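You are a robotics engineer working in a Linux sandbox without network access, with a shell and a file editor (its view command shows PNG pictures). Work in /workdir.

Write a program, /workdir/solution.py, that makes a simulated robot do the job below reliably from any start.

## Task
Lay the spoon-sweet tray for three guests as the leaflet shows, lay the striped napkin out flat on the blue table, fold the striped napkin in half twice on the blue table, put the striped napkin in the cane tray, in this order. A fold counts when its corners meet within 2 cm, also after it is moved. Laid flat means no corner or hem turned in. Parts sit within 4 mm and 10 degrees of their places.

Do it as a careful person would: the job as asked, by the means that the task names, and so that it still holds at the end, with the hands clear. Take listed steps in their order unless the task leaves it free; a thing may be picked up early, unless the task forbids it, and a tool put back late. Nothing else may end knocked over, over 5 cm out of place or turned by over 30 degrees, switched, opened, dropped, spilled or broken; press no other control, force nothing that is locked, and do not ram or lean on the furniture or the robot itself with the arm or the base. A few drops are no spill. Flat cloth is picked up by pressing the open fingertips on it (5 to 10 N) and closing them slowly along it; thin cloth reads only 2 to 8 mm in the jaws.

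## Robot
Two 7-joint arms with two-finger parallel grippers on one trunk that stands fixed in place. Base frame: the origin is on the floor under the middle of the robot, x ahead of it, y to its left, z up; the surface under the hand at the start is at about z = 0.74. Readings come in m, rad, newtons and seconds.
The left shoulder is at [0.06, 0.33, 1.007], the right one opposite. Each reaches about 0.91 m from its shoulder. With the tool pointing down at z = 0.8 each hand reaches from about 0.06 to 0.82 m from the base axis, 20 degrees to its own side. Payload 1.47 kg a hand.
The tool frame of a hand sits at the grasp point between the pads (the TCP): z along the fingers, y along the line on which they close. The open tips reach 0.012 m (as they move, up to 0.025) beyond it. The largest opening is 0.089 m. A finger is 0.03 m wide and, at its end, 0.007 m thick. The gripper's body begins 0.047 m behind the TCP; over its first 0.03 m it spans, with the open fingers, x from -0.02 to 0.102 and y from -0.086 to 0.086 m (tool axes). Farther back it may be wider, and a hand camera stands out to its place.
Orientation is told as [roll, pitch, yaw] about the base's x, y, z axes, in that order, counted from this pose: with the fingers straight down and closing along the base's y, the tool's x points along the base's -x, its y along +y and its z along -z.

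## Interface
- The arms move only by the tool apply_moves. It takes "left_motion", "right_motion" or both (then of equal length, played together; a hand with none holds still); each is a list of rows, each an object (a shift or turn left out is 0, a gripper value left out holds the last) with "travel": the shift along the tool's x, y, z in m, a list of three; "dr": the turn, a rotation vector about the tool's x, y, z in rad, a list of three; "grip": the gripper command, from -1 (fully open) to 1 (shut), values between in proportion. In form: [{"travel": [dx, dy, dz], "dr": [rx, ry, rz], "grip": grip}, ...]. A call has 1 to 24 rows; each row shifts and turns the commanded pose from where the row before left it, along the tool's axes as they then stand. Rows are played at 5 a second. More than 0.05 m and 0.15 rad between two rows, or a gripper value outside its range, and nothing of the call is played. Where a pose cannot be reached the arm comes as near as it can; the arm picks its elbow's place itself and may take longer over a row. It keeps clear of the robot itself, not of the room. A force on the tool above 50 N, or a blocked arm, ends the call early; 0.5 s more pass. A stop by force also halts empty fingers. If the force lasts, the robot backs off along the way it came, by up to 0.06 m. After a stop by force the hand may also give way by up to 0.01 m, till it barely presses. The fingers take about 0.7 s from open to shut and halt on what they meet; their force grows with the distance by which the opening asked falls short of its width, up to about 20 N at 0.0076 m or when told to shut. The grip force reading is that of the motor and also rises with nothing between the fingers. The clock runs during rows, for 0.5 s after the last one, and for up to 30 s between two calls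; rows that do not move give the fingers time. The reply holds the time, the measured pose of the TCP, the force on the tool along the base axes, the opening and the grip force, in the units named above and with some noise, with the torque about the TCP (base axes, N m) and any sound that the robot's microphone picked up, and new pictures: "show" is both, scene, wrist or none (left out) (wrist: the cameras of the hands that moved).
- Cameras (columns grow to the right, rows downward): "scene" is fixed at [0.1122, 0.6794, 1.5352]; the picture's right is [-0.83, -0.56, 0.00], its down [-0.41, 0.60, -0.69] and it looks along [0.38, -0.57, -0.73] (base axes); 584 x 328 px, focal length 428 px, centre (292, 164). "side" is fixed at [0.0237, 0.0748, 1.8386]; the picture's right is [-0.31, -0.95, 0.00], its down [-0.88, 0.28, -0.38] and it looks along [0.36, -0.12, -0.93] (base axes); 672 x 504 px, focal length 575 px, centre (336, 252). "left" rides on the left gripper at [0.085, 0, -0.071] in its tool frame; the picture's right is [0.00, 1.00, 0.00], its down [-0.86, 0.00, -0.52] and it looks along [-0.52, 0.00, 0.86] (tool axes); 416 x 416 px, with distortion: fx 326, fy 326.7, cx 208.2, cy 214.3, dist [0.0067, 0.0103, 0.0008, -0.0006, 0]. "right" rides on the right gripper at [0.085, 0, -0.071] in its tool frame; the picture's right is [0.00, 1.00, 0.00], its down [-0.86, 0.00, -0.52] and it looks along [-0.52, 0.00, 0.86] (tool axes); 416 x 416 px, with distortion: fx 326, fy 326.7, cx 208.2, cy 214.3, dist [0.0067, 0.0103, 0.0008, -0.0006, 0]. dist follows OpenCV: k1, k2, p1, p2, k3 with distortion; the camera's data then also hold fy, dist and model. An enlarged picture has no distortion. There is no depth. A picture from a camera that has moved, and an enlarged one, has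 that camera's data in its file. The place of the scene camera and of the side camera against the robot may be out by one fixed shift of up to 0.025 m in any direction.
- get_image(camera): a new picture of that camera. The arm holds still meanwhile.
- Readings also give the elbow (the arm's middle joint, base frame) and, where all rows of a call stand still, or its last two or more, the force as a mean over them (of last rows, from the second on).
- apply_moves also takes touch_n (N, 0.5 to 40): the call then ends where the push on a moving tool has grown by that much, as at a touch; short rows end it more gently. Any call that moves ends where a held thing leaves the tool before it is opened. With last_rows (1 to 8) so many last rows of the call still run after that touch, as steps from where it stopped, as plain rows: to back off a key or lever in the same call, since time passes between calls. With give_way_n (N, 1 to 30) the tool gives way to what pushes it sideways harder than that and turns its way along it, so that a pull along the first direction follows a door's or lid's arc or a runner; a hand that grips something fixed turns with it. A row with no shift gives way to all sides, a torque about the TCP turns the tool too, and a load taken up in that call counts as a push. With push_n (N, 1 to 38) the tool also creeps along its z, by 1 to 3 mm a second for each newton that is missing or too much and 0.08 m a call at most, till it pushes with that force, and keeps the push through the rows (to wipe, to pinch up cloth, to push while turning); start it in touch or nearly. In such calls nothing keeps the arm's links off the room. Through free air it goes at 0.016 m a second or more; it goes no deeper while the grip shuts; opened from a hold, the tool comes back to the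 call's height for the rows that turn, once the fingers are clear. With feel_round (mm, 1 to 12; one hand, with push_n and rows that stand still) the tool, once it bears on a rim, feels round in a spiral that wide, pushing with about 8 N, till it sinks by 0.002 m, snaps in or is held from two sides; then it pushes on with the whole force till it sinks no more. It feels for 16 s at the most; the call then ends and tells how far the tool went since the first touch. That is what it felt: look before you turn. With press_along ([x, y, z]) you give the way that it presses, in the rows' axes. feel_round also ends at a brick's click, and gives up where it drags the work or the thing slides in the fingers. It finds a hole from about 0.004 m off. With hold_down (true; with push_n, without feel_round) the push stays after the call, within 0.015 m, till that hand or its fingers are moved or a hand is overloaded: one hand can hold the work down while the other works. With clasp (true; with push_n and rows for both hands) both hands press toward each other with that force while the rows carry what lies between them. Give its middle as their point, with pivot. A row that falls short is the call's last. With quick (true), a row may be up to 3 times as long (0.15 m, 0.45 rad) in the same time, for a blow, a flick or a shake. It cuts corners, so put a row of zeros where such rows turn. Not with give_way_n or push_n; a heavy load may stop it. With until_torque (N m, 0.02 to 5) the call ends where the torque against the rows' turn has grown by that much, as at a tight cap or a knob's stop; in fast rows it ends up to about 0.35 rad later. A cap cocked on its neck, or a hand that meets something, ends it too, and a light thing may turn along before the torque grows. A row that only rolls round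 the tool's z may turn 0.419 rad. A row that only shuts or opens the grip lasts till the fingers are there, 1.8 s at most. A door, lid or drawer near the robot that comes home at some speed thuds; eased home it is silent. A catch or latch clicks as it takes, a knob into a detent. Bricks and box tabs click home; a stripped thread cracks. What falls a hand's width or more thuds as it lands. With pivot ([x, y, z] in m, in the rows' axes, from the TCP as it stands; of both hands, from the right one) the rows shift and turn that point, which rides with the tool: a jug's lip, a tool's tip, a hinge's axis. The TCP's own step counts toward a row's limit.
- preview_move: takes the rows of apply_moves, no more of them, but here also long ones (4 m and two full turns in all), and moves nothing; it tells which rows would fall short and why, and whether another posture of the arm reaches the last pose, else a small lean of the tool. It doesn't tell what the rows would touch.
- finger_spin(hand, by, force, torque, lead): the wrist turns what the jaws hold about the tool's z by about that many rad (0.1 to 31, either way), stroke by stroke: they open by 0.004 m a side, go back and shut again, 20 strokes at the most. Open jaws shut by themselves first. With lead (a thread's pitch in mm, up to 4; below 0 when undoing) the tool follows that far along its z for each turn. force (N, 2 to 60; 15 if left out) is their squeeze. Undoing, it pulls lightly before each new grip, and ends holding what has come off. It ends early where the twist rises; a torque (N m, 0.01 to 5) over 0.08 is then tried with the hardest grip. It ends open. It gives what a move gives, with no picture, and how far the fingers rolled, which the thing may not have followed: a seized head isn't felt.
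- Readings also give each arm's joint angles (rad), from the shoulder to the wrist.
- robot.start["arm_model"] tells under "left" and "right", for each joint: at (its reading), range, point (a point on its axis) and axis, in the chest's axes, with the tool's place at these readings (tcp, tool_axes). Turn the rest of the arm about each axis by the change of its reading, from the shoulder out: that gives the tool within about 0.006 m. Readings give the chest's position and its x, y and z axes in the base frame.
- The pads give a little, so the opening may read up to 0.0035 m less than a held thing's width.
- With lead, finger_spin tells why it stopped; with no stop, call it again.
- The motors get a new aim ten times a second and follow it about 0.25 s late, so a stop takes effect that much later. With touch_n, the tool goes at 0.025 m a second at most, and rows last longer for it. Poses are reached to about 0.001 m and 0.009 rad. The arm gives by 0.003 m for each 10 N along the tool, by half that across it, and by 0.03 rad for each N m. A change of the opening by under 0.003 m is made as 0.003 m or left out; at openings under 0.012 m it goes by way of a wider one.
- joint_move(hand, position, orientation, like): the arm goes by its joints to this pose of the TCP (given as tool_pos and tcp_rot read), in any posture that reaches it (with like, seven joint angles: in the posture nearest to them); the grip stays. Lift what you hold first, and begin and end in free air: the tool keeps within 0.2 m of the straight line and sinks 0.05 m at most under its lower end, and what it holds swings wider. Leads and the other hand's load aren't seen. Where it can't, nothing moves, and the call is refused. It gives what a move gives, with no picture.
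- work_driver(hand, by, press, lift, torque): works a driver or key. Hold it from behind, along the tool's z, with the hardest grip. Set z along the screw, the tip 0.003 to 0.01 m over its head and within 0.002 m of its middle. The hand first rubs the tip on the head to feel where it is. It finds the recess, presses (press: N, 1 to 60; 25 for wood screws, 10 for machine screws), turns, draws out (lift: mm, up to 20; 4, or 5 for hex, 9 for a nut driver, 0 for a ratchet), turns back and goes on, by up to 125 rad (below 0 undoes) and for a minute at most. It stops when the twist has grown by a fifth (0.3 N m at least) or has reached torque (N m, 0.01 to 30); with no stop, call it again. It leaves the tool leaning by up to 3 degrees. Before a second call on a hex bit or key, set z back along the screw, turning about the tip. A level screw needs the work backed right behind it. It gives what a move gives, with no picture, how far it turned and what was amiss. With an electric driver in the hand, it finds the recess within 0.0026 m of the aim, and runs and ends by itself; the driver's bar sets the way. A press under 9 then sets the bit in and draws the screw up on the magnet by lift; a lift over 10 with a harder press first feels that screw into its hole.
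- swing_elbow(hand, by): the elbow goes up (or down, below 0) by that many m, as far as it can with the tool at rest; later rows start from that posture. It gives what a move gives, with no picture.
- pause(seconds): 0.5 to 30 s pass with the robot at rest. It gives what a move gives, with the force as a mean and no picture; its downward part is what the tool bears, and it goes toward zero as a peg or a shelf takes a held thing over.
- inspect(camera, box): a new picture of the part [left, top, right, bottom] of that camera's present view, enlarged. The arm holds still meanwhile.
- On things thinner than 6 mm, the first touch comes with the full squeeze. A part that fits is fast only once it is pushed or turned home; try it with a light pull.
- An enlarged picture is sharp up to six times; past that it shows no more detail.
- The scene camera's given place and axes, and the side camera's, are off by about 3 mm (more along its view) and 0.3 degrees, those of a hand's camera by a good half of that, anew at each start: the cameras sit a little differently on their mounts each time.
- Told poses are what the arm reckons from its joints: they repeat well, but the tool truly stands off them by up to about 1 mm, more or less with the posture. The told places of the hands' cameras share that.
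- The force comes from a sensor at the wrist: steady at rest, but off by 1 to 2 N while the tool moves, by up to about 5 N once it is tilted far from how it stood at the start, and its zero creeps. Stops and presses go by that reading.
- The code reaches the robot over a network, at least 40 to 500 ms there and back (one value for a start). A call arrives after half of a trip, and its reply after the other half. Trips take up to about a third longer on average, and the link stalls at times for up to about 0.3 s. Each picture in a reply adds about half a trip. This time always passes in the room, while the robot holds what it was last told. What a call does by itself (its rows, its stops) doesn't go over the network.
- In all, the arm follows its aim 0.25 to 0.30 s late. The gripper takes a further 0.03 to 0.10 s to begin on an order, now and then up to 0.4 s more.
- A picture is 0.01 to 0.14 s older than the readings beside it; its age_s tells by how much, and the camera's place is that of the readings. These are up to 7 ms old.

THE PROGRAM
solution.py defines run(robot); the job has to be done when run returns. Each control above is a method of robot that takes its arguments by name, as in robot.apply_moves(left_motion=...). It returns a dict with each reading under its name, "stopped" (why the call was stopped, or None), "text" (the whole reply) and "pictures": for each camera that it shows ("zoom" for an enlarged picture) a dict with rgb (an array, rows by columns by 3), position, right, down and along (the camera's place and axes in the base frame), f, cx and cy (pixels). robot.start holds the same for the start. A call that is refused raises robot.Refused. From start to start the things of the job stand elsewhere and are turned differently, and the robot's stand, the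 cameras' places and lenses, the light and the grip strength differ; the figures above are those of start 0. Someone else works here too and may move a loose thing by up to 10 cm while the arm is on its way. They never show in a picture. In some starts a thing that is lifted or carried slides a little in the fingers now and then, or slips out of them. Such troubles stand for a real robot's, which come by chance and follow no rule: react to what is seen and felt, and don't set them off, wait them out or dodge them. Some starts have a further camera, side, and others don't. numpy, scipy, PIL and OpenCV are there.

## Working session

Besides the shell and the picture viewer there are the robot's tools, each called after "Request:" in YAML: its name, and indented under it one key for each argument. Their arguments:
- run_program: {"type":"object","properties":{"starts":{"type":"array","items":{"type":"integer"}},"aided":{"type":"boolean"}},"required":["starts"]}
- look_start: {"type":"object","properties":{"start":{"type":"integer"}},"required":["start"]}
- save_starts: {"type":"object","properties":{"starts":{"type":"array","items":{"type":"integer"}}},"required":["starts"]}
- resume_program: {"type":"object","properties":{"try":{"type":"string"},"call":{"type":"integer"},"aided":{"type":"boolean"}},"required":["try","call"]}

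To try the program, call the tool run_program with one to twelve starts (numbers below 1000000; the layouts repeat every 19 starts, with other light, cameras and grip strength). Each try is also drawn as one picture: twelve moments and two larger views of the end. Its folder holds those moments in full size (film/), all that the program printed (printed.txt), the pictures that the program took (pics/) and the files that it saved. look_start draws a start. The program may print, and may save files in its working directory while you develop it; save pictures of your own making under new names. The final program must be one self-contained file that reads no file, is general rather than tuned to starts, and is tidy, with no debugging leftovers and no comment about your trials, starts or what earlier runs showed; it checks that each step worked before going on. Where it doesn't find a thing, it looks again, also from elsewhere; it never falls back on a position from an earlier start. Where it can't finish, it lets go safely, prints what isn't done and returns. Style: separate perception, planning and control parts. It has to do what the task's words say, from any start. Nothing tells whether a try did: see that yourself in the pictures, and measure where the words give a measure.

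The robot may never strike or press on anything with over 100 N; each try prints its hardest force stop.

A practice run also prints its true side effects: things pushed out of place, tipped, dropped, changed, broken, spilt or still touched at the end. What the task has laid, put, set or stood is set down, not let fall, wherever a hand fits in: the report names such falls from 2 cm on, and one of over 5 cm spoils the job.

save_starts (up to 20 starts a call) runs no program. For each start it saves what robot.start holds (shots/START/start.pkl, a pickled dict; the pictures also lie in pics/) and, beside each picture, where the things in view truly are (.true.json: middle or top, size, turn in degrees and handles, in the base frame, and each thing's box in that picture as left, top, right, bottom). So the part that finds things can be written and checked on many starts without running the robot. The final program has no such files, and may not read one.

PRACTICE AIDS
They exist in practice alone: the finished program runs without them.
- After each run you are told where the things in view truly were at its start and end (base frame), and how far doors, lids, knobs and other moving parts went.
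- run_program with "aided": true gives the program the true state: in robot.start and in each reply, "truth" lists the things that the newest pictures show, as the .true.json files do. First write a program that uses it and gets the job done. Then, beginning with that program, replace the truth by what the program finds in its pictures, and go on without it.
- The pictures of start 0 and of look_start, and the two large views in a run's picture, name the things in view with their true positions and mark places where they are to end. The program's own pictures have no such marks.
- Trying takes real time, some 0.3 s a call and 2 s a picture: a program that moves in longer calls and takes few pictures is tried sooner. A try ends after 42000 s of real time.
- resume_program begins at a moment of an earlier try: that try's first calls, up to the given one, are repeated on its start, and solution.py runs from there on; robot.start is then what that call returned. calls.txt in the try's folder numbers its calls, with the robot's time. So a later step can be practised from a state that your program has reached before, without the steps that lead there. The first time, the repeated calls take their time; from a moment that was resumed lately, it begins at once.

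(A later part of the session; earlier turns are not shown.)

View /workdir/v/a.png

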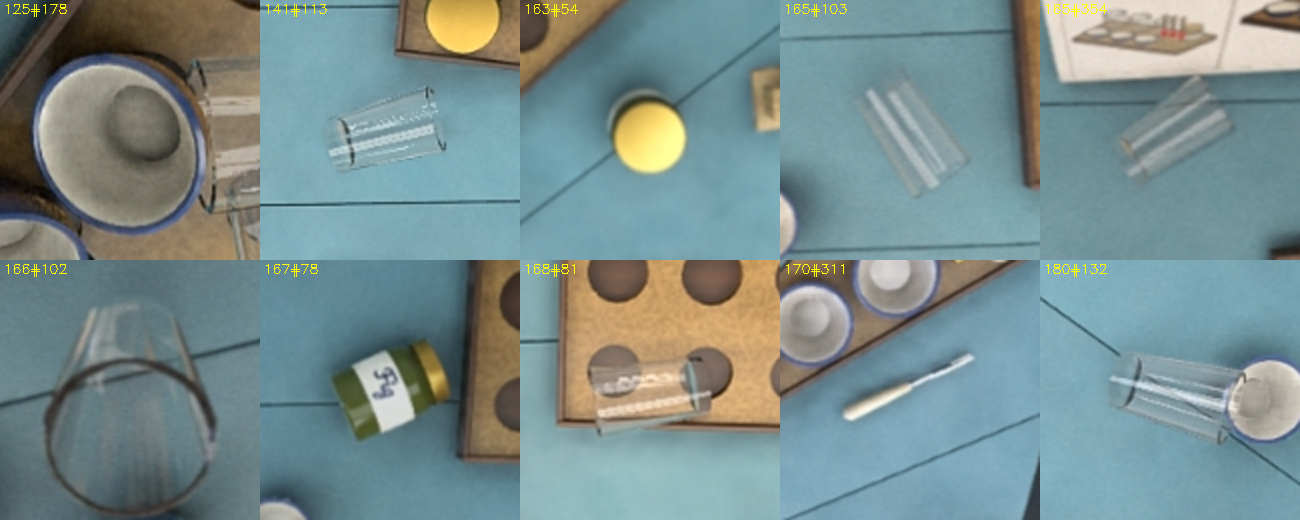

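```bash
cd /workdir; wc -l dev/*.py
```

```text
     1 dev/_var.py
    90 dev/base.py
    10 dev/build.py
    26 dev/cam.py
    27 dev/cl.py
    73 dev/debug.py
     4 dev/ed.py
    45 dev/lib.py
    37 dev/m1.py
    24 dev/m2.py
     9 dev/m3.py
    29 dev/m4.py
    32 dev/m5.py
    35 dev/m6.py
    37 dev/m7.py
    13 dev/m8.py
    35 dev/maps.py
    48 dev/mock.py
    12 dev/mont.py
    13 dev/moves.py
    18 dev/n1.py
    21 dev/n2.py
    20 dev/n3.py
    21 dev/ortho.py
   163 dev/p1_geometry.py
   420 dev/p2_perception.py
   152 dev/p2b_napkin.py
   140 dev/p3_planning.py
   338 dev/p3b_napkin.py
   207 dev/p4_control.py
   198 dev/p5_tray.py
   303 dev/p6_napkin.py
    12 dev/p9_run.py
     7 dev/pk.py
    11 dev/raw.py
    21 dev/snaps.py
    12 dev/t1.py
    14 dev/t10.py
    24 dev/t11.py
    27 dev/t12.py
     8 dev/t13.py
    17 dev/t14.py
    14 dev/t15.py
    19 dev/t16.py
    19 dev/t17.py
    22 dev/t18.py
    14 dev/t19.py
    25 dev/t2.py
    12 dev/t20.py
    21 dev/t21.py
    33 dev/t3.py
    11 dev/t4.py
    34 dev/t5.py
    14 dev/t6.py
    10 dev/t7.py
    19 dev/t8.py
    21 dev/t9.py
    29 dev/x_measure.py
    38 dev/x_survey.py
    52 dev/xa.py
    37 dev/xb.py
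    73 dev/xc.py
    22 dev/xd.py
     9 dev/xe.py
    44 dev/xf.py
    18 dev/xg.py
    65 dev/xlib.py
    43 dev/xlib2.py
  3472 total
```

```bash
cd /workdir/dev; cat p1_geometry.py p4_control.py
```

```text
"""Lays the spoon-sweet tray, then spreads, folds and stows the striped napkin."""
import copy
import itertools
from dataclasses import dataclass, field, replace

import cv2
import numpy as np
from scipy import ndimage, optimize
from scipy.spatial.transform import Rotation

# ======================================================================================
# Geometry
# ======================================================================================

TABLE_Z = 0.74
HANDS = ("left", "right")
SIDE = {"left": 1, "right": -1}
SHOULDER = {"left": np.array([0.06, 0.33, 1.007]), "right": np.array([0.06, -0.33, 1.007])}
TOOL_DOWN = np.diag([-1.0, 1.0, -1.0])
CAMERA_AT = np.array([0.085, 0.0, -0.071])
CAMERA_PITCH = 0.543
MAX_OPENING = 0.0887
UP = np.array([0.0, 0.0, 1.0])


class Trouble(Exception):
    """A step that cannot be completed."""


def wrap(angle, period=2 * np.pi):
    return (angle + period / 2) % period - period / 2


def unit(v):
    v = np.asarray(v, float)
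    return v / max(np.linalg.norm(v), 1e-12)


def heading(angle):
    return np.array([np.cos(angle), np.sin(angle)])


def bearing(v):
    return float(np.arctan2(v[1], v[0]))


def turn2(angle):
    c, s = np.cos(angle), np.sin(angle)
    return np.array([[c, -s], [s, c]])


def dist(a, b):
    return float(np.linalg.norm(np.asarray(a, float) - np.asarray(b, float)))


def lifted(xy, height):
    """Table points raised to a height over the table top."""
    xy = np.asarray(xy, float)[..., :2]
    z = np.broadcast_to(TABLE_Z + np.asarray(height, float), xy.shape[:-1])
    return np.concatenate([xy, z[..., None]], -1)


def rotation(vector):
    return cv2.Rodrigues(np.asarray(vector, float))[0]


class Pose:
    """A tool pose: place, turn about the vertical, and the way the fingers lean from straight down."""

    def __init__(self, p, yaw=0.0, lean=(0.0, 0.0)):
        self.p, self.yaw, self.lean = np.array(p, float), float(yaw), np.array(lean, float)
        self.R = rotation([self.lean[1], -self.lean[0], 0.0]) @ rotation([0.0, 0.0, self.yaw]) @ TOOL_DOWN

    @staticmethod
    def from_axes(p, R, near_yaw):
        z = R[:, 2]
        lean = unit(z[:2]) * np.arctan2(np.hypot(z[0], z[1]), -z[2])
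        upright = rotation([lean[1], -lean[0], 0.0]).T @ R @ TOOL_DOWN
        return Pose(p, near_yaw + wrap(bearing(upright[:, 0]) - near_yaw), lean)

    @property
    def xy(self):
        return self.p[:2]

    @property
    def height(self):
        return self.p[2] - TABLE_Z

    def at(self, p):
        return Pose(p, self.yaw, self.lean)

    def moved(self, xy=(0.0, 0.0), up=0.0):
        return self.at(self.p + [xy[0], xy[1], up])

    def at_height(self, height):
        return self.at(lifted(self.p, height))

    def mix(self, other, t):
        return Pose(self.p + (other.p - self.p) * t, self.yaw + (other.yaw - self.yaw) * t,
                    self.lean + (other.lean - self.lean) * t)


def arm_links(hand, pose):
    """With the elbow up: the wrist's place from the shoulder, and the ways of the forearm and of the link after it."""
    z = pose.R[:, 2]
    flange = pose.p - 0.247 * z - SHOULDER[hand]
    out = unit([flange[0], flange[1], 0.0])
    link = unit(out - (out @ z) * z)
    for _ in range(4):
        wrist = flange - 0.076 * link
        span = np.linalg.norm(wrist)
        ahead = wrist / span
        upward = unit(UP - ahead[2] * ahead)
        dip = np.arccos(np.clip((0.3512 ** 2 + span ** 2 - 0.2977 ** 2) / (2 * 0.3512 * span), -1, 1)) + 0.2225
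        forearm = np.cos(dip) * ahead - np.sin(dip) * upward
        link = unit(forearm - (forearm @ z) * z)
    return wrist, forearm, link


def arm_posture(hand, pose):
    """The distance from shoulder to wrist, the wrist's bend, and the tool's turn on the wrist."""
    wrist, forearm, link = arm_links(hand, pose)
    bend = np.arccos(np.clip(forearm @ pose.R[:, 2], -1, 1)) * np.sign(link[:2] @ wrist[:2])
    turn = np.arctan2(link @ -pose.R[:, 1], link @ -pose.R[:, 0]) % (2 * np.pi)
    return np.linalg.norm(wrist), bend, turn


def arms_apart(poses):
    """The room between the two arms, from the shoulders to the hands' cameras."""
    points, radii = [], np.array([0.115, 0.1, 0.09] + [0.055] * 7 + [0.05, 0.045, 0.025])
    for hand in HANDS:
        pose, (wrist, forearm, _) = poses[hand], arm_links(hand, poses[hand])
        points.append(np.vstack([SHOULDER[hand] + np.outer((0.0, 0.33, 0.66), wrist - 0.28 * forearm),
                                 SHOULDER[hand] + wrist - np.outer((0.28, 0.21, 0.14, 0.07, 0.0), forearm),
                                 pose.p - np.outer((0.247, 0.18, 0.12, 0.07), pose.R[:, 2]), pose.p + pose.R @ CAMERA_AT]))
    return (np.linalg.norm(points[0][:, None] - points[1], axis=-1) - radii[:, None] - radii).min()


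def reach_margin(hand, pose):
    """Positive where the arm takes the pose with room to spare; roughly in metres."""
    span, bend, turn = arm_posture(hand, pose)
    return min(0.638 - span, span - 0.165, 0.1 * (bend - 0.2), 0.1 * (np.pi - 0.35 - abs(turn - np.pi)))


def wound(hand, pose):
    """The same pose, with its yaw counted on the branch that the wrist's last joint can follow."""
    ahead = bearing(pose.p - 0.2 * pose.R[:, 2] - SHOULDER[hand])
    near = ahead + arm_posture(hand, pose)[2]
    return Pose(pose.p, near + wrap(pose.yaw - near), pose.lean)


def viewing_pose(target, distance, yaw, slant, row=0.0):
    """The tool pose whose camera sees a point from that distance, `slant` off the vertical toward `yaw`,
    `row` rad above the picture's middle."""
    pose = Pose([0, 0, 0], yaw, heading(yaw) * (slant + row - CAMERA_PITCH))
    sight = np.append(heading(yaw) * np.sin(slant), -np.cos(slant))
    return pose.at(np.asarray(target, float) - distance * sight - pose.R @ CAMERA_AT)


def tip_length(opening):
    """How far the fingertips reach beyond the TCP."""
    return float(np.interp(opening, [0.0, 0.02, 0.04, 0.05, 0.062, 0.075, MAX_OPENING],
                           [0.0248, 0.025, 0.024, 0.0228, 0.0208, 0.0175, 0.012]))

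# ======================================================================================
# Control
# ======================================================================================

ROW_TIME = 0.2
ROWS_PER_CALL = 24
ROW_TURN = 0.14
STILL = {"travel": [0.0, 0.0, 0.0]}


def grip_command(opening):
    return float(np.clip(1 - 2 * opening / MAX_OPENING, -1, 1))


class Arms:
    """Moves the hands along straight stretches and keeps the newest readings."""

    def __init__(self, robot):
        self.robot = robot
        self.readings = robot.start

    def pose(self, hand):
        p = np.array(self.readings[hand + "_tool_pos"])
        R = Rotation.from_euler("xyz", self.readings[hand + "_tcp_rot"]).as_matrix() @ TOOL_DOWN
        last_joint = self.readings[hand + "_joint angles"][6] * (1 if hand == "left" else -1)
        return Pose.from_axes(p, R, bearing(p - 0.2 * R[:, 2] - SHOULDER[hand]) + np.pi + last_joint)

    def opening(self, hand):
        return self.readings[hand + "_width"]

    def squeeze(self, hand):
        return self.readings[hand + "_grip_force"]

    def force(self, hand):
        return np.array(self.readings[hand + "_ft_force"])

    def play(self, rows, **options):
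        """Plays rows and tells how the call ended: done, touch, lost, short or blocked."""
        self.readings = self.robot.apply_moves(**{hand + "_motion": r for hand, r in rows.items()}, **options)
        stopped = self.readings["stopped"]
        if stopped:
            return "touch" if "as was asked" in stopped else "lost" if "held" in stopped else "blocked"
        return "short" if "out of reach" in self.readings["text"] else "done"

    def rows(self, ways, speed, opening=None):
        """Rows of equal number that take each hand through its poses."""
        tracks = {hand: [self.pose(hand)] for hand in ways}
        for goals in zip(*ways.values()):
            goals = {hand: wound(hand, goal) for hand, goal in zip(ways, goals)}
            steps = 1
            for hand, b in goals.items():
                a = tracks[hand][-1]
                steps = max(steps, dist(a.p, b.p) / (speed * ROW_TIME),
                            (abs(b.yaw - a.yaw) + dist(a.lean, b.lean)) / ROW_TURN)
            steps = int(np.ceil(steps))
            for hand, b in goals.items():
                a = tracks[hand][-1]
                tracks[hand] += [a.mix(b, (i + 1) / steps) for i in range(steps)]
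        grip = {} if opening is None else {"grip": grip_command(opening)}
        return {hand: [dict(grip, travel=(a.R.T @ (b.p - a.p)).tolist(),
                            dr=Rotation.from_matrix(a.R.T @ b.R).as_rotvec().tolist())
                       for a, b in zip(track, track[1:])] for hand, track in tracks.items()}

    def follow(self, ways, speed=0.22, opening=None, **options):
        rows = self.rows(ways, speed, opening)
        count = len(next(iter(rows.values())))
        for first in range(0, count, ROWS_PER_CALL):
            outcome = self.play({hand: r[first:first + ROWS_PER_CALL] for hand, r in rows.items()}, **options)
            if outcome != "done":
                return outcome
        return "done"

    def go(self, hand, *poses, **options):
        return self.follow({hand: poses}, **options)

    def settle(self, hand, pose, point=(0.0, 0.0, 0.0), tolerance=0.0004):
        """Takes out what the joints' friction leaves of a move, judged at a point that rides with the tool."""
        for _ in range(4):
            now = self.pose(hand)
            off = pose.p + pose.R @ point - now.p - now.R @ point
            if np.linalg.norm(off * [1, 1, 0.3]) < tolerance:
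                break
            self.go(hand, now.at(now.p + off))

    def set_opening(self, hands, opening, rows=2, **options):
        """Opens or shuts the jaws evenly over a number of rows."""
        ramps = {hand: np.linspace(grip_command(self.opening(hand)), grip_command(opening), rows + 1)[1:]
                 for hand in hands}
        return self.play({hand: [{"grip": float(g)} for g in ramp] for hand, ramp in ramps.items()}, **options)

    def rest(self, seconds=0.5):
        self.readings = self.robot.pause(seconds=seconds)

    def raise_elbow(self, hand):
        """Swings the elbow back over the line from shoulder to hand if it has drifted aside."""
        pose = self.pose(hand)
        ahead = unit((pose.p - 0.247 * pose.R[:, 2] - SHOULDER[hand])[:2])
        elbow = np.array(self.readings[hand + "_elbow"]) - SHOULDER[hand]
        if abs(ahead[0] * elbow[1] - ahead[1] * elbow[0]) > 0.06:
            try:
                self.readings = self.robot.swing_elbow(hand=hand, by=0.15)
            except self.robot.Refused:
                pass

    def unwind(self, hand):
        """Where the shoulder has wound up, brings it back with the hand staying where it is, high in free air."""
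        joints, pose = list(self.readings[hand + "_joint angles"]), self.pose(hand)
        if abs(joints[2]) > 0.6:
            joints[:3] = -SIDE[hand] * bearing(arm_links(hand, pose)[0]), 0.0, 0.0
            joints[4] = 0.0
            try:
                self.readings = self.robot.joint_move(hand=hand, position=self.readings[hand + "_tool_pos"],
                                                      orientation=self.readings[hand + "_tcp_rot"], like=joints)
            except self.robot.Refused:
                pass
            note('UNWIND', hand, self.readings[hand + "_joint angles"])

    def picture(self, hand):
        return self.robot.get_image(camera=hand)["pictures"][hand]


class Setback(Exception):
    """An attempt that failed in a way that another one may mend."""


def persist(complaint, step, *arguments, attempts=6):
    """Repeats a step after each setback, and gives up with the complaint in the end."""
    for _ in range(attempts):
        try:
            return step(*arguments)
        except Setback as setback:
            note('SETBACK', setback)
            reason = setback
    raise Trouble(f"{complaint}: {reason}")


class Bench:
    """The arms, their cameras and the scene: looking, and getting about."""

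    def __init__(self, robot):
        self.arms, self.scene = Arms(robot), Scene()
        self.mounts = {hand: np.zeros(6) for hand in HANDS}
        self.tints = {hand: TABLE_TINT for hand in HANDS}
        self.calibrated = set()

    def look(self, hand):
        arms = self.arms
        view = View(arms.picture(hand), hand, arms.pose(hand), arms.opening(hand), self.mounts[hand], self.tints[hand])
        self.tints[hand] = view.tint
        return view

    def travel(self, hand, goal, opening=None, load=np.zeros((0, 3)), solids=None):
        """Takes a hand, with the points of its load, over whatever stands in between."""
        start = self.arms.pose(hand)
        body = np.vstack([hand_points(self.arms.opening(hand) if opening is None else opening), load])
        route = plan_route(hand, start, goal, body, self.scene.solids() if solids is None else solids)
        if opening is not None and route[0].height > start.height + 0.005:
            self.arms.go(hand, route[0])
        outcome = self.arms.go(hand, *route, opening=opening)
        if outcome == "short":
            self.arms.raise_elbow(hand)
            outcome = self.arms.go(hand, *route[-2:])
        return outcome

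    def park(self, hand):
        if dist(self.arms.pose(hand).p, PARKED[hand].p) > 0.02:
            self.travel(hand, PARKED[hand])
        self.arms.unwind(hand)

    def take_turn(self, hand):
        """Clears the table for one hand."""
        self.park(HANDS[hand == "left"])

    def survey(self):
        """Looks the whole table over with both hands, from other places again while something is missing."""
        arms = self.arms
        arms.follow({hand: [arms.pose(hand).at_height(0.36)] for hand in HANDS})
        arms.follow({hand: [survey_pose(hand, SURVEY_SPOTS[hand][0], 0.1)] for hand in HANDS}, opening=MAX_OPENING)
        for shift, slant in ((0.0, 0.1), (0.06, -0.1)):
            views = []
            for hand in HANDS:
                arms.raise_elbow(hand)
                for spot in SURVEY_SPOTS[hand]:
                    arms.go(hand, survey_pose(hand, np.add(spot, shift), slant))
                    views.append(self.look(hand))
                arms.go(hand, PARKED[hand])
            if self.scene.survey(views):
                break
        note('survey', [(t.kind.name, t.xy, round(t.yaw, 2), round(getattr(t, 'match', 0), 2)) for t in self.scene.standing()])
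        return views

    def calibrate(self, hand, tray):
        """Finds how a hand's camera truly sits, from views of a tray with the tool turned on the spot."""
        if hand in self.calibrated:
            return
        views = []
        for pose in calibration_poses(hand, tray, self.scene.solids()):
            self.travel(hand, pose, MAX_OPENING)
            view, before = self.look(hand), tray.xy
            if self.scene.refresh(view, tray):
                views = (views if dist(before, tray.xy) < 0.009 else []) + [view.without(self.scene.upright())]
        if len(views) >= 3:
            found = fit(views, tray, (0.008, 0.004, 0.002, 0.002), mount=self.mounts[hand])
            tray.xy, tray.yaw = found.xy, found.yaw
            self.calibrated.add(hand)
            note('mount', hand, self.mounts[hand] * 1000, found.score)
```

```bash
cd /workdir/dev; cat p2_perception.py
```

```text
# ======================================================================================
# Perception
# ======================================================================================

BRIGHTNESS = np.array([1.0, 1.0, 1.0]) / 3
WARMTH = np.array([1.0, 0.0, -1.0])
TABLE_TINT = np.array([-0.27, 0.0, 0.03])


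class View:
    """A hand camera's picture in log colours, with the table's colour as zero.
    `tint` stands in for that colour where the picture shows too little of the table."""

    def __init__(self, picture, hand, tool, opening, mount, tint=TABLE_TINT):
        self.picture, self.hand, self.tool = picture, hand, tool
        self.remount(mount)
        rgb = np.log(picture["rgb"].astype(np.float32) + 8)
        self.clear = np.ones(rgb.shape[:2], np.uint8)
        for side in (-1, 1):
            self.hide(tool.p + finger_corners(opening, side) @ tool.R.T)
        teal = rgb[..., 1] - rgb[..., 0]
        blue = (teal > 0.08) & (rgb[..., 2] - rgb[..., 0] > -0.08) & (self.clear > 0)
        if blue.sum() > 2000:
            table = np.median(rgb[blue & (teal > np.percentile(teal[blue], 75) - 0.08)], 0)
        else:
            table = np.median(rgb[..., 1]) + tint
        self.colour, self.tint = (rgb - table).astype(np.float32), table - table[1]

    def remount(self, mount):
        """Corrects the told camera place by a shift and a turn in the camera's own axes."""
        told = np.array([self.picture[axis] for axis in ("right", "down", "along")]).T
        self.eye = np.array(self.picture["position"]) + told @ mount[:3]
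        self.axes = told @ rotation(mount[3:])

    def project(self, points):
        """Pixel columns and rows of points; far outside the picture for points behind the camera."""
        p = self.picture
        local = (np.asarray(points, float) - self.eye) @ self.axes
        depth = np.maximum(local[..., 2], 1e-3)
        x, y = local[..., 0] / depth, local[..., 1] / depth
        k1, k2, p1, p2, _ = p.get("dist", np.zeros(5))
        r2 = np.minimum(x * x + y * y, 1.5)
        gain = 1 + k1 * r2 + k2 * r2 * r2
        x, y = x * gain + 2 * p1 * x * y + p2 * (r2 + 2 * x * x), y * gain + p1 * (r2 + 2 * y * y) + 2 * p2 * x * y
        uv = np.stack([p["cx"] + p["f"] * x, p["cy"] + p.get("fy", p["f"]) * y], -1) - 0.5
        return np.where(local[..., 2:] > 1e-3, np.clip(uv, -5000, 5000), -5000)

    def hide(self, corners):
        """Marks the part of the picture that a body with these corners covers."""
        corners = corners[(corners - self.eye) @ self.axes[:, 2] > 0.01]
        if len(corners) > 2:
            cv2.fillConvexPoly(self.clear, cv2.convexHull(self.project(corners).round().astype(np.int32)), 0)

    def without(self, things):
        """The same view with all that these things cover hidden."""
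        view = copy.copy(self)
        view.clear = self.clear.copy()
        for thing in things:
            view.hide(thing.corners(0.002))
        return view

    def sees(self, points):
        """The share of these points that is in sight."""
        return self.sample(np.reshape(points, (1, -1, 3)))[1].mean()

    def sample(self, points):
        """Colours at a two-dimensional array of points, and where they are in sight."""
        uv = self.project(points).astype(np.float32)
        colour = cv2.remap(self.colour, uv, None, cv2.INTER_LINEAR, borderMode=cv2.BORDER_REPLICATE)
        return colour, cv2.remap(self.clear, uv, None, cv2.INTER_NEAREST) > 0


def finger_corners(opening, side):
    tip = tip_length(opening)
    return np.array([[x, side * (opening / 2 + y), tip - z] for x in (-0.017, 0.017)
                     for y, z in ((-0.001, -0.002), (0.009, -0.002), (-0.001, 0.045), (0.03, 0.045))])


@dataclass
class Edge:
    """A level edge of a thing, in the thing's frame. `contrast` weighs the colours so that they rise outward.
    An edge that tops a `wall` is sharp only where that wall faces away from the camera."""
    points: np.ndarray
    normals: np.ndarray
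    contrast: np.ndarray
    height: float
    wall: bool = False


def rings(circles, contrast, height, count=32):
    normals = heading(np.arange(count) * 2 * np.pi / count).T
    return Edge(np.vstack([np.array([x, y]) + r * normals for x, y, r in circles]),
                np.tile(normals, (len(circles), 1)), np.array(contrast), height)


def frames(centres, half, contrast, height, spacing, wall=False):
    points, normals = [], []
    for centre, axis, side in itertools.product(centres, (0, 1), (-1, 1)):
        normal = side * np.eye(2)[axis]
        count = max(2, round(2 * half[1 - axis] / spacing))
        for along in np.linspace(-1, 1, count + 2)[1:-1] * half[1 - axis]:
            points.append(np.array(centre) + normal * half[axis] + np.eye(2)[1 - axis] * along)
            normals.append(normal)
    return Edge(np.array(points), np.array(normals), np.array(contrast), height, wall)


@dataclass
class Kind:
    """What one kind of thing looks like, and the room it takes: a box with rounded corners."""
    name: str
    half: tuple
    radius: float
    height: float
    warmth: tuple = (0.0, 0.0)
    least_match: float = 0.5
    period: float = 0.0
    edges: list = field(default_factory=list)


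@dataclass(eq=False)
class Thing:
    kind: Kind
    xy: np.ndarray
    yaw: float = 0.0
    lift: float = 0.0
    score: float = 0.0

    def outward(self, points):
        """Points of the thing's frame in the base frame."""
        return self.xy + np.asarray(points) @ turn2(self.yaw).T

    def inward(self, points):
        return (np.asarray(points)[..., :2] - self.xy) @ turn2(self.yaw)

    def gap(self, points):
        """Level distance of points from the thing; below zero inside it."""
        over = np.abs(self.inward(points)) - self.kind.half
        return np.linalg.norm(np.maximum(over, 0), axis=-1) + np.minimum(over.max(-1), 0) - self.kind.radius

    def corners(self, margin=0.0):
        around = heading(np.arange(0.5, 12) * np.pi / 6).T
        outline = self.outward(np.sign(around) * self.kind.half + around * (self.kind.radius + margin))
        return np.vstack([lifted(outline, self.lift + h) for h in (0.0, self.kind.height + margin)])


CORK_TOP, POCKET_FLOOR, RACK_TOP = 0.016, 0.008, 0.042
POCKETS = {"jar": [(0.1, 0.0359)],
           "glass": [(x, 0.0359) for x in (0.025, -0.04, -0.105)],
           "dish": [(x, -0.0341) for x in (0.025, -0.04, -0.105)]}
POCKET_RADIUS = {"jar": 0.0258, "glass": 0.0211, "dish": 0.0191}
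SLOTS = [(-0.024, 0.0), (0.0, 0.0), (0.024, 0.0)]
RACK_AT = np.array([0.0991, -0.0357])
LIGHTER, COOLER = np.array([0.5, 0.5, 0.0]), np.array([-0.7, 0.0, 0.7])

TRAY = Kind("serving tray", (0.145, 0.075), 0.0, 0.022, (0.5, 3.0), 0.3, 2 * np.pi,
            [rings([(*xy, POCKET_RADIUS[name]) for name in POCKETS for xy in POCKETS[name]], LIGHTER, CORK_TOP, count=20),
             frames([(0, 0)], (0.1446, 0.0747), (-0.4, 0.0, 1.0), 0.0208, 0.008, wall=True),
             frames([RACK_AT], (0.0357, 0.0107), (0.0, -1.0, 0.15), RACK_TOP - 0.0004, 0.004),
             frames(RACK_AT + SLOTS, (0.0051, 0.0025), LIGHTER, RACK_TOP, 0.003)])
JAR = Kind("jar", (0, 0), 0.0245, 0.068, (0.7, 3.0), 0.3, 0.0, [rings([(0, 0, 0.0225)], (-0.9, 0.0, 0.1), 0.0675)])
GLASS = Kind("glass", (0, 0), 0.024, 0.075, (-0.25, 0.4), 0.2, 0.0,
             [rings([(0, 0, 0.0218)], -LIGHTER, 0.075), rings([(0, 0, 0.0239)], LIGHTER, 0.075)])
DISH = Kind("dish", (0, 0), 0.029, 0.032, (0.22, 0.95), 0.4, 0.0, [rings([(0, 0, 0.0263)], (-0.9, -0.3, 0.5), 0.0313)])
BLOCK = Kind("fork block", (0.042, 0.022), 0.0, 0.034, (0.6, 3.0), 0.35, np.pi,
             [frames([(0, 0)], (0.042, 0.022), COOLER, 0.0074, 0.003)])
BASKET = Kind("cane tray", (0.095, 0.095), 0.0, 0.022, (0.35, 3.0), 0.5, np.pi / 2,
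              [frames([(0, 0)], (0.095, 0.095), COOLER, 0.022, 0.008, wall=True)])
LEAFLET = Kind("leaflet", (0.1, 0.21), 0.0, 0.0, (0.25, 3.0), 0.25, 2 * np.pi,
               [Edge(np.array([(-0.1, y) for y in np.linspace(-0.205, 0.205, 60)]), np.tile((-1.0, 0.0), (60, 1)),
                     np.array([-0.2, -0.4, -0.4]), 0.002)])
RACK = Kind("rack", (0.036, 0.0105), 0.0, RACK_TOP, period=np.pi,
            edges=[frames([(0, 0)], (0.0357, 0.0107), (0.0, -1.0, 0.15), RACK_TOP - 0.0004, 0.004),
                   frames(SLOTS, (0.0051, 0.0025), LIGHTER, RACK_TOP, 0.003)])
POCKET = {name: Kind("pocket", (0, 0), radius, CORK_TOP, edges=[rings([(0, 0, radius)], LIGHTER, CORK_TOP)])
          for name, radius in POCKET_RADIUS.items()}
FORK = Kind("fork", (0.0, 0.004), 0.0055, 0.104)
FORK_FOOT_IN_BLOCK, FORK_FOOT_IN_RACK = 0.008, 0.016
PART_COUNTS = ((JAR, 1), (DISH, 3), (GLASS, 3))


class Grid:
    """Square cells over a part of the table; rows run along x."""

    def __init__(self, low, high, cell):
        self.low, self.cell = np.array(low, float), cell
        self.shape = tuple(np.ceil((np.array(high) - low) / cell).astype(int))
        self.xy = self.low + np.moveaxis(np.indices(self.shape), 0, -1) * cell

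    @staticmethod
    def around(xy, reach, cell):
        return Grid(np.array(xy) - reach, np.array(xy) + reach, cell)

    def read(self, layer, points):
        index = np.clip(np.round((np.asarray(points)[..., :2] - self.low) / self.cell).astype(int), 0, np.array(self.shape) - 1)
        return layer[index[..., 0], index[..., 1]]


def edge_field(views, grid, edge):
    """The direction of an edge's colour step at each cell, as the mean over the views that see the cell."""
    total, count = np.zeros(grid.shape + (2,), np.float32), np.zeros(grid.shape, np.float32)
    for view in views:
        colour, seen = view.sample(lifted(grid.xy, edge.height))
        shade = (colour @ edge.contrast).astype(np.float32)
        step = np.stack([cv2.Sobel(shade, -1, 0, 1), cv2.Sobel(shade, -1, 1, 0)], -1) / 4
        seen = cv2.erode(seen.astype(np.uint8), None)
        total += step * (seen / np.sqrt((step ** 2).sum(-1) + 0.12 ** 2))[..., None]
        count += seen
    return total / np.maximum(count, 1)[..., None]


def colour_field(views, grid, height, test):
    """At each cell, the share of the views seeing it in which its colour passes a test."""
    total, count = np.zeros(grid.shape, np.float32), np.zeros(grid.shape, np.float32)
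    for view in views:
        colour, seen = view.sample(lifted(grid.xy, height))
        total += seen * test(colour)
        count += seen
    return total / np.maximum(count, 1)


def gather(layer, offsets, weights, cell):
    """At each cell, the weighted mean of a layer at these offsets from it."""
    cells = np.round(offsets / cell).astype(int)
    middle = np.abs(cells).max()
    kernel = np.zeros((2 * middle + 1,) * 2, np.float32)
    np.add.at(kernel, tuple(cells.T + middle), weights / len(cells))
    return cv2.filter2D(layer, -1, kernel, borderType=cv2.BORDER_CONSTANT)


def find(views, kind, grid, table, count=1, yaws=None, taken=()):
    """The places on the table, best first, where a kind's edges and colour match and no `taken` thing stands."""
    edges = kind.edges[:2]
    if yaws is None:
        yaws = np.arange(0, max(kind.period, 1e-6), 1.5 * grid.cell / (np.hypot(*kind.half) + kind.radius))
    fields = [edge_field(views, grid, edge) for edge in edges]
    top = colour_field(views, grid, kind.height, lambda c: (c @ WARMTH > kind.warmth[0]) & (c @ WARMTH < kind.warmth[1]))
    spots = np.mgrid[-1:1:7j, -1:1:7j].reshape(2, -1).T * (0.7 * np.array(kind.half) + 0.55 * kind.radius)
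    best, best_yaw = np.zeros(grid.shape), np.zeros(grid.shape)
    for yaw in yaws:
        turn = turn2(yaw)
        score = sum(gather(steps[..., axis], edge.points @ turn.T, edge.normals @ turn[axis], grid.cell)
                    for edge, steps in zip(edges, fields) for axis in (0, 1)) / len(edges)
        score *= gather(top, spots @ turn.T, 1.0, grid.cell)
        best_yaw[score > best] = yaw
        best = np.maximum(best, score)
    if table:
        best[table.gap(grid.xy) > 0.005] = 0
    found = []
    while len(found) < count:
        for thing in (*taken, *found[-1:]):
            best[thing.gap(grid.xy) < 0.7 * (min(kind.half) + kind.radius)] = 0
        cell = np.unravel_index(best.argmax(), grid.shape)
        if best[cell] < kind.least_match:
            break
        found.append(fit(views, Thing(kind, grid.xy[cell], best_yaw[cell])))
        found[-1].match = best[cell]
    return found


def sight_edges(view, thing, reach):
    """Looks for the thing's edges within reach of where they should be.
    Gives the model's points, normals and heights, the rays on which they were found, and how many are in sight."""
    offsets = np.linspace(-reach, reach, 33)
    pixel = dist(view.eye, lifted(thing.xy, thing.lift + thing.kind.height)) / view.picture["f"]
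    blur = max(0.6 * pixel / (offsets[1] - offsets[0]), 0.7)
    columns, in_sight = [], 0
    for edge in thing.kind.edges:
        points, normals = thing.outward(edge.points), edge.normals @ turn2(thing.yaw).T
        line = lifted(points[:, None] + offsets[:, None] * normals[:, None], thing.lift + edge.height)
        colour, seen = view.sample(line)
        seen = seen.all(1) & ~(edge.wall & (((view.eye[:2] - points) * normals).sum(1) > 0))
        step = ndimage.gaussian_filter1d(colour @ edge.contrast, blur, axis=1, order=1, mode="nearest")
        peak, rows = step.argmax(1), np.arange(len(points))
        good = seen & (peak > 0) & (peak < len(offsets) - 1) & (step[rows, peak] * blur > 0.015)
        rays = (line[rows, peak] - view.eye) @ view.axes
        columns.append([a[good] for a in (edge.points, edge.normals, np.full(len(points), edge.height), rays)])
        in_sight += seen.sum()
    return [np.concatenate(parts) for parts in zip(*columns)], in_sight


def misfit(view, sighting, thing):
    """How far the sighted edges lie outside the thing's, in pixels."""
    points, normals, heights, rays = sighting
    rays = rays @ view.axes.T
    rays = rays * ((TABLE_Z + thing.lift + heights - view.eye[2]) / rays[:, 2])[:, None]
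    off = ((thing.inward(view.eye + rays) - points) * normals).sum(1)
    return off * view.picture["f"] / np.linalg.norm(rays, axis=1)


FREE, UNTURNED = (20, 20, 2), (300, 300, 1000)
MOUNT_TRUST = (400, 400, 400, 200, 200, 200)


def fit(views, guess, reaches=(0.006, 0.003, 0.002), trust=FREE, mount=None):
    """Moves a thing onto its edges in the views; its score is the share of the edge points in sight that agree.
    `trust` weighs the guess's x, y and yaw. With `mount`, the camera's correction is fitted too, in place."""
    def placed(x):
        return Thing(guess.kind, guess.xy + x[:2], guess.yaw + x[2] * (guess.kind.period > 0), guess.lift)

    def residuals(x):
        if mount is not None:
            mount[:] = x[3:]
            for view in views:
                view.remount(mount)
        return np.concatenate([misfit(view, s, placed(x)) for view, (s, _) in zip(views, sightings)] + [x * prior])

    x = np.concatenate([np.zeros(3), [] if mount is None else mount])
    prior = np.array(trust + MOUNT_TRUST)[:len(x)]
    for reach in reaches:
        sightings = [sight_edges(view, placed(x), reach) for view in views]
        x = optimize.least_squares(residuals, x, loss="cauchy", f_scale=max(0.6, 200 * reach), x_scale=1 / prior).x
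    thing = placed(x)
    agreeing = (np.abs(residuals(x)[:-len(x)]) < 1.5).sum()
    thing.score = agreeing / max(sum(n for _, n in sightings), min(40, 0.4 * sum(len(e.points) for e in guess.kind.edges)))
    return thing


def box_round(points):
    """The smallest rectangle round points of the table."""
    centre, size, angle = cv2.minAreaRect(points.astype(np.float32))
    return Thing(Kind("box", np.array(size) / 2, 0.0, 0.0), np.array(centre), np.radians(angle))


def is_table(colour):
    return (np.abs(colour @ WARMTH) < 0.22) & (np.abs(colour @ [-0.5, 1.0, -0.5]) < 0.12)


def find_table(views, grid):
    """The table top, as the box around the largest patch of its colour."""
    blue = ndimage.binary_opening(colour_field(views, grid, 0.0, is_table) > 0.7, iterations=3)
    labels, _ = ndimage.label(blue)
    return box_round(grid.xy[labels == np.argmax(np.bincount(labels[blue]))])


class Scene:
    """What is known about the things on the table."""
    AREA, BACK = ((0.12, -0.74), (1.0, 0.82)), ((0.55, -0.45), (1.2, 0.6))

    def __init__(self):
        self.table = self.tray = self.block = self.basket = self.leaflet = self.napkin = None
        self.loose, self.seated = [], []
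        self.forks_in_block, self.forks_in_rack = list(SLOTS), []

    def seat(self, kind, place):
        return Thing(kind, self.tray.outward(place), self.tray.yaw, POCKET_FLOOR)

    def rack(self):
        return Thing(RACK, self.tray.outward(RACK_AT), self.tray.yaw)

    def block_fork(self, slot):
        return Thing(FORK, self.block.outward(slot), self.block.yaw, FORK_FOOT_IN_BLOCK)

    def rack_fork(self, slot):
        return Thing(FORK, self.tray.outward(RACK_AT + slot), self.tray.yaw, FORK_FOOT_IN_RACK)

    def standing(self):
        """The things that stand on the table itself."""
        return [thing for thing in (self.tray, self.basket, self.leaflet, self.block, *self.loose) if thing]

    def upright(self):
        """The parts that can hide something of the tray or the fork block."""
        return (self.loose + [self.seat(*seat) for seat in self.seated]
                + [self.block_fork(slot) for slot in self.forks_in_block if self.block]
                + [self.rack_fork(slot) for slot in self.forks_in_rack])

    def solids(self):
        """All that a hand has to keep clear of."""
        solids = self.upright() + [thing for thing in (self.tray, self.block, self.basket) if thing]
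        if self.tray:
            solids.append(self.rack())
        if self.leaflet:
            solids += [Thing(Kind("leaflet", (0.1 - 0.015 * step, 0.215), 0.0, 0.046 * (step + 1)),
                             self.leaflet.outward((0.015 * step, 0)), self.leaflet.yaw) for step in range(6)]
        return solids

    def survey(self, views):
        """Finds all things anew in views from high up. Tells whether nothing is missing."""
        def best(kind, cell, count=1, yaws=None):
            return find(views, kind, Grid(*self.AREA, cell), self.table, count, yaws, self.standing())

        self.table = find_table(views, Grid(*self.AREA, 0.004))
        known, self.loose = (self.tray, self.basket, self.leaflet, self.block), []
        self.tray = self.block = self.basket = self.leaflet = None
        near = None if known[0] is None else known[0].yaw + np.arange(-1, 1, 0.03)
        self.tray = (best(TRAY, 0.003, yaws=near) or known[:1])[0]
        self.basket = (best(BASKET, 0.003) or known[1:2])[0]
        self.leaflet = (find(views, LEAFLET, Grid(*self.BACK, 0.004), None, 1, np.arange(-0.8, 0.8, 0.025), self.standing())
                        or known[2:3])[0]
        near = None if known[3] is None else known[3].yaw + np.arange(-1.5, 1.5, 0.06)
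        self.block = (best(BLOCK, 0.002, yaws=near) or known[3:])[0]
        for kind, count in PART_COUNTS:
            self.loose += best(kind, 0.0015, count - sum(seat[0] is kind for seat in self.seated))
        cloth = Cloth(views, Grid(*self.AREA, 0.002), self)
        self.napkin = cloth.centre if cloth.found else self.napkin
        return all((self.tray, self.basket, self.block, cloth.found)) and len(self.loose) + len(self.seated) == 7

    def refresh(self, view, thing, held=(), least_shift=0.0):
        """Brings a thing up to date from a close view, also if it was moved. Tells whether it was found.
        From a view that is too poor for fine work, shifts under `least_shift` are not believed."""
        views = [view.without([other for other in (*self.upright(), *held) if other is not thing])]
        found = fit(views, thing, (0.009, 0.004, 0.002))
        if found.score < 0.7:
            yaws = thing.yaw + np.arange(-0.8, 0.8, 0.03) if thing.kind.period else None
            grid = Grid.around(thing.xy, 0.15 + np.hypot(*thing.kind.half), 0.003 if thing.kind.half[0] > 0.05 else 0.0015)
            others = [other for other in self.standing() if other is not thing]
            found = max([found, *find(views, thing.kind, grid, self.table, 1, yaws, others)], key=lambda t: t.score)
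        note('   refresh', thing.kind.name, found.xy, found.xy - thing.xy, found.yaw - thing.yaw, found.score)
        if found.score >= 0.5 and dist(found.xy, thing.xy) >= least_shift:
            thing.xy, thing.yaw = found.xy, found.yaw
        return found.score >= 0.5

    def align_tray(self, view, landmark, held):
        """Shifts the tray by what a view shows of one of its pockets or its rack. Tells whether that was seen."""
        found = fit([view.without([*self.upright(), held])], landmark, (0.006, 0.003, 0.0015), UNTURNED)
        note('   align', (found.xy - landmark.xy) * 1000, found.score)
        if found.score >= 0.65:
            self.tray.xy = self.tray.xy + found.xy - landmark.xy
        return found.score >= 0.65
```

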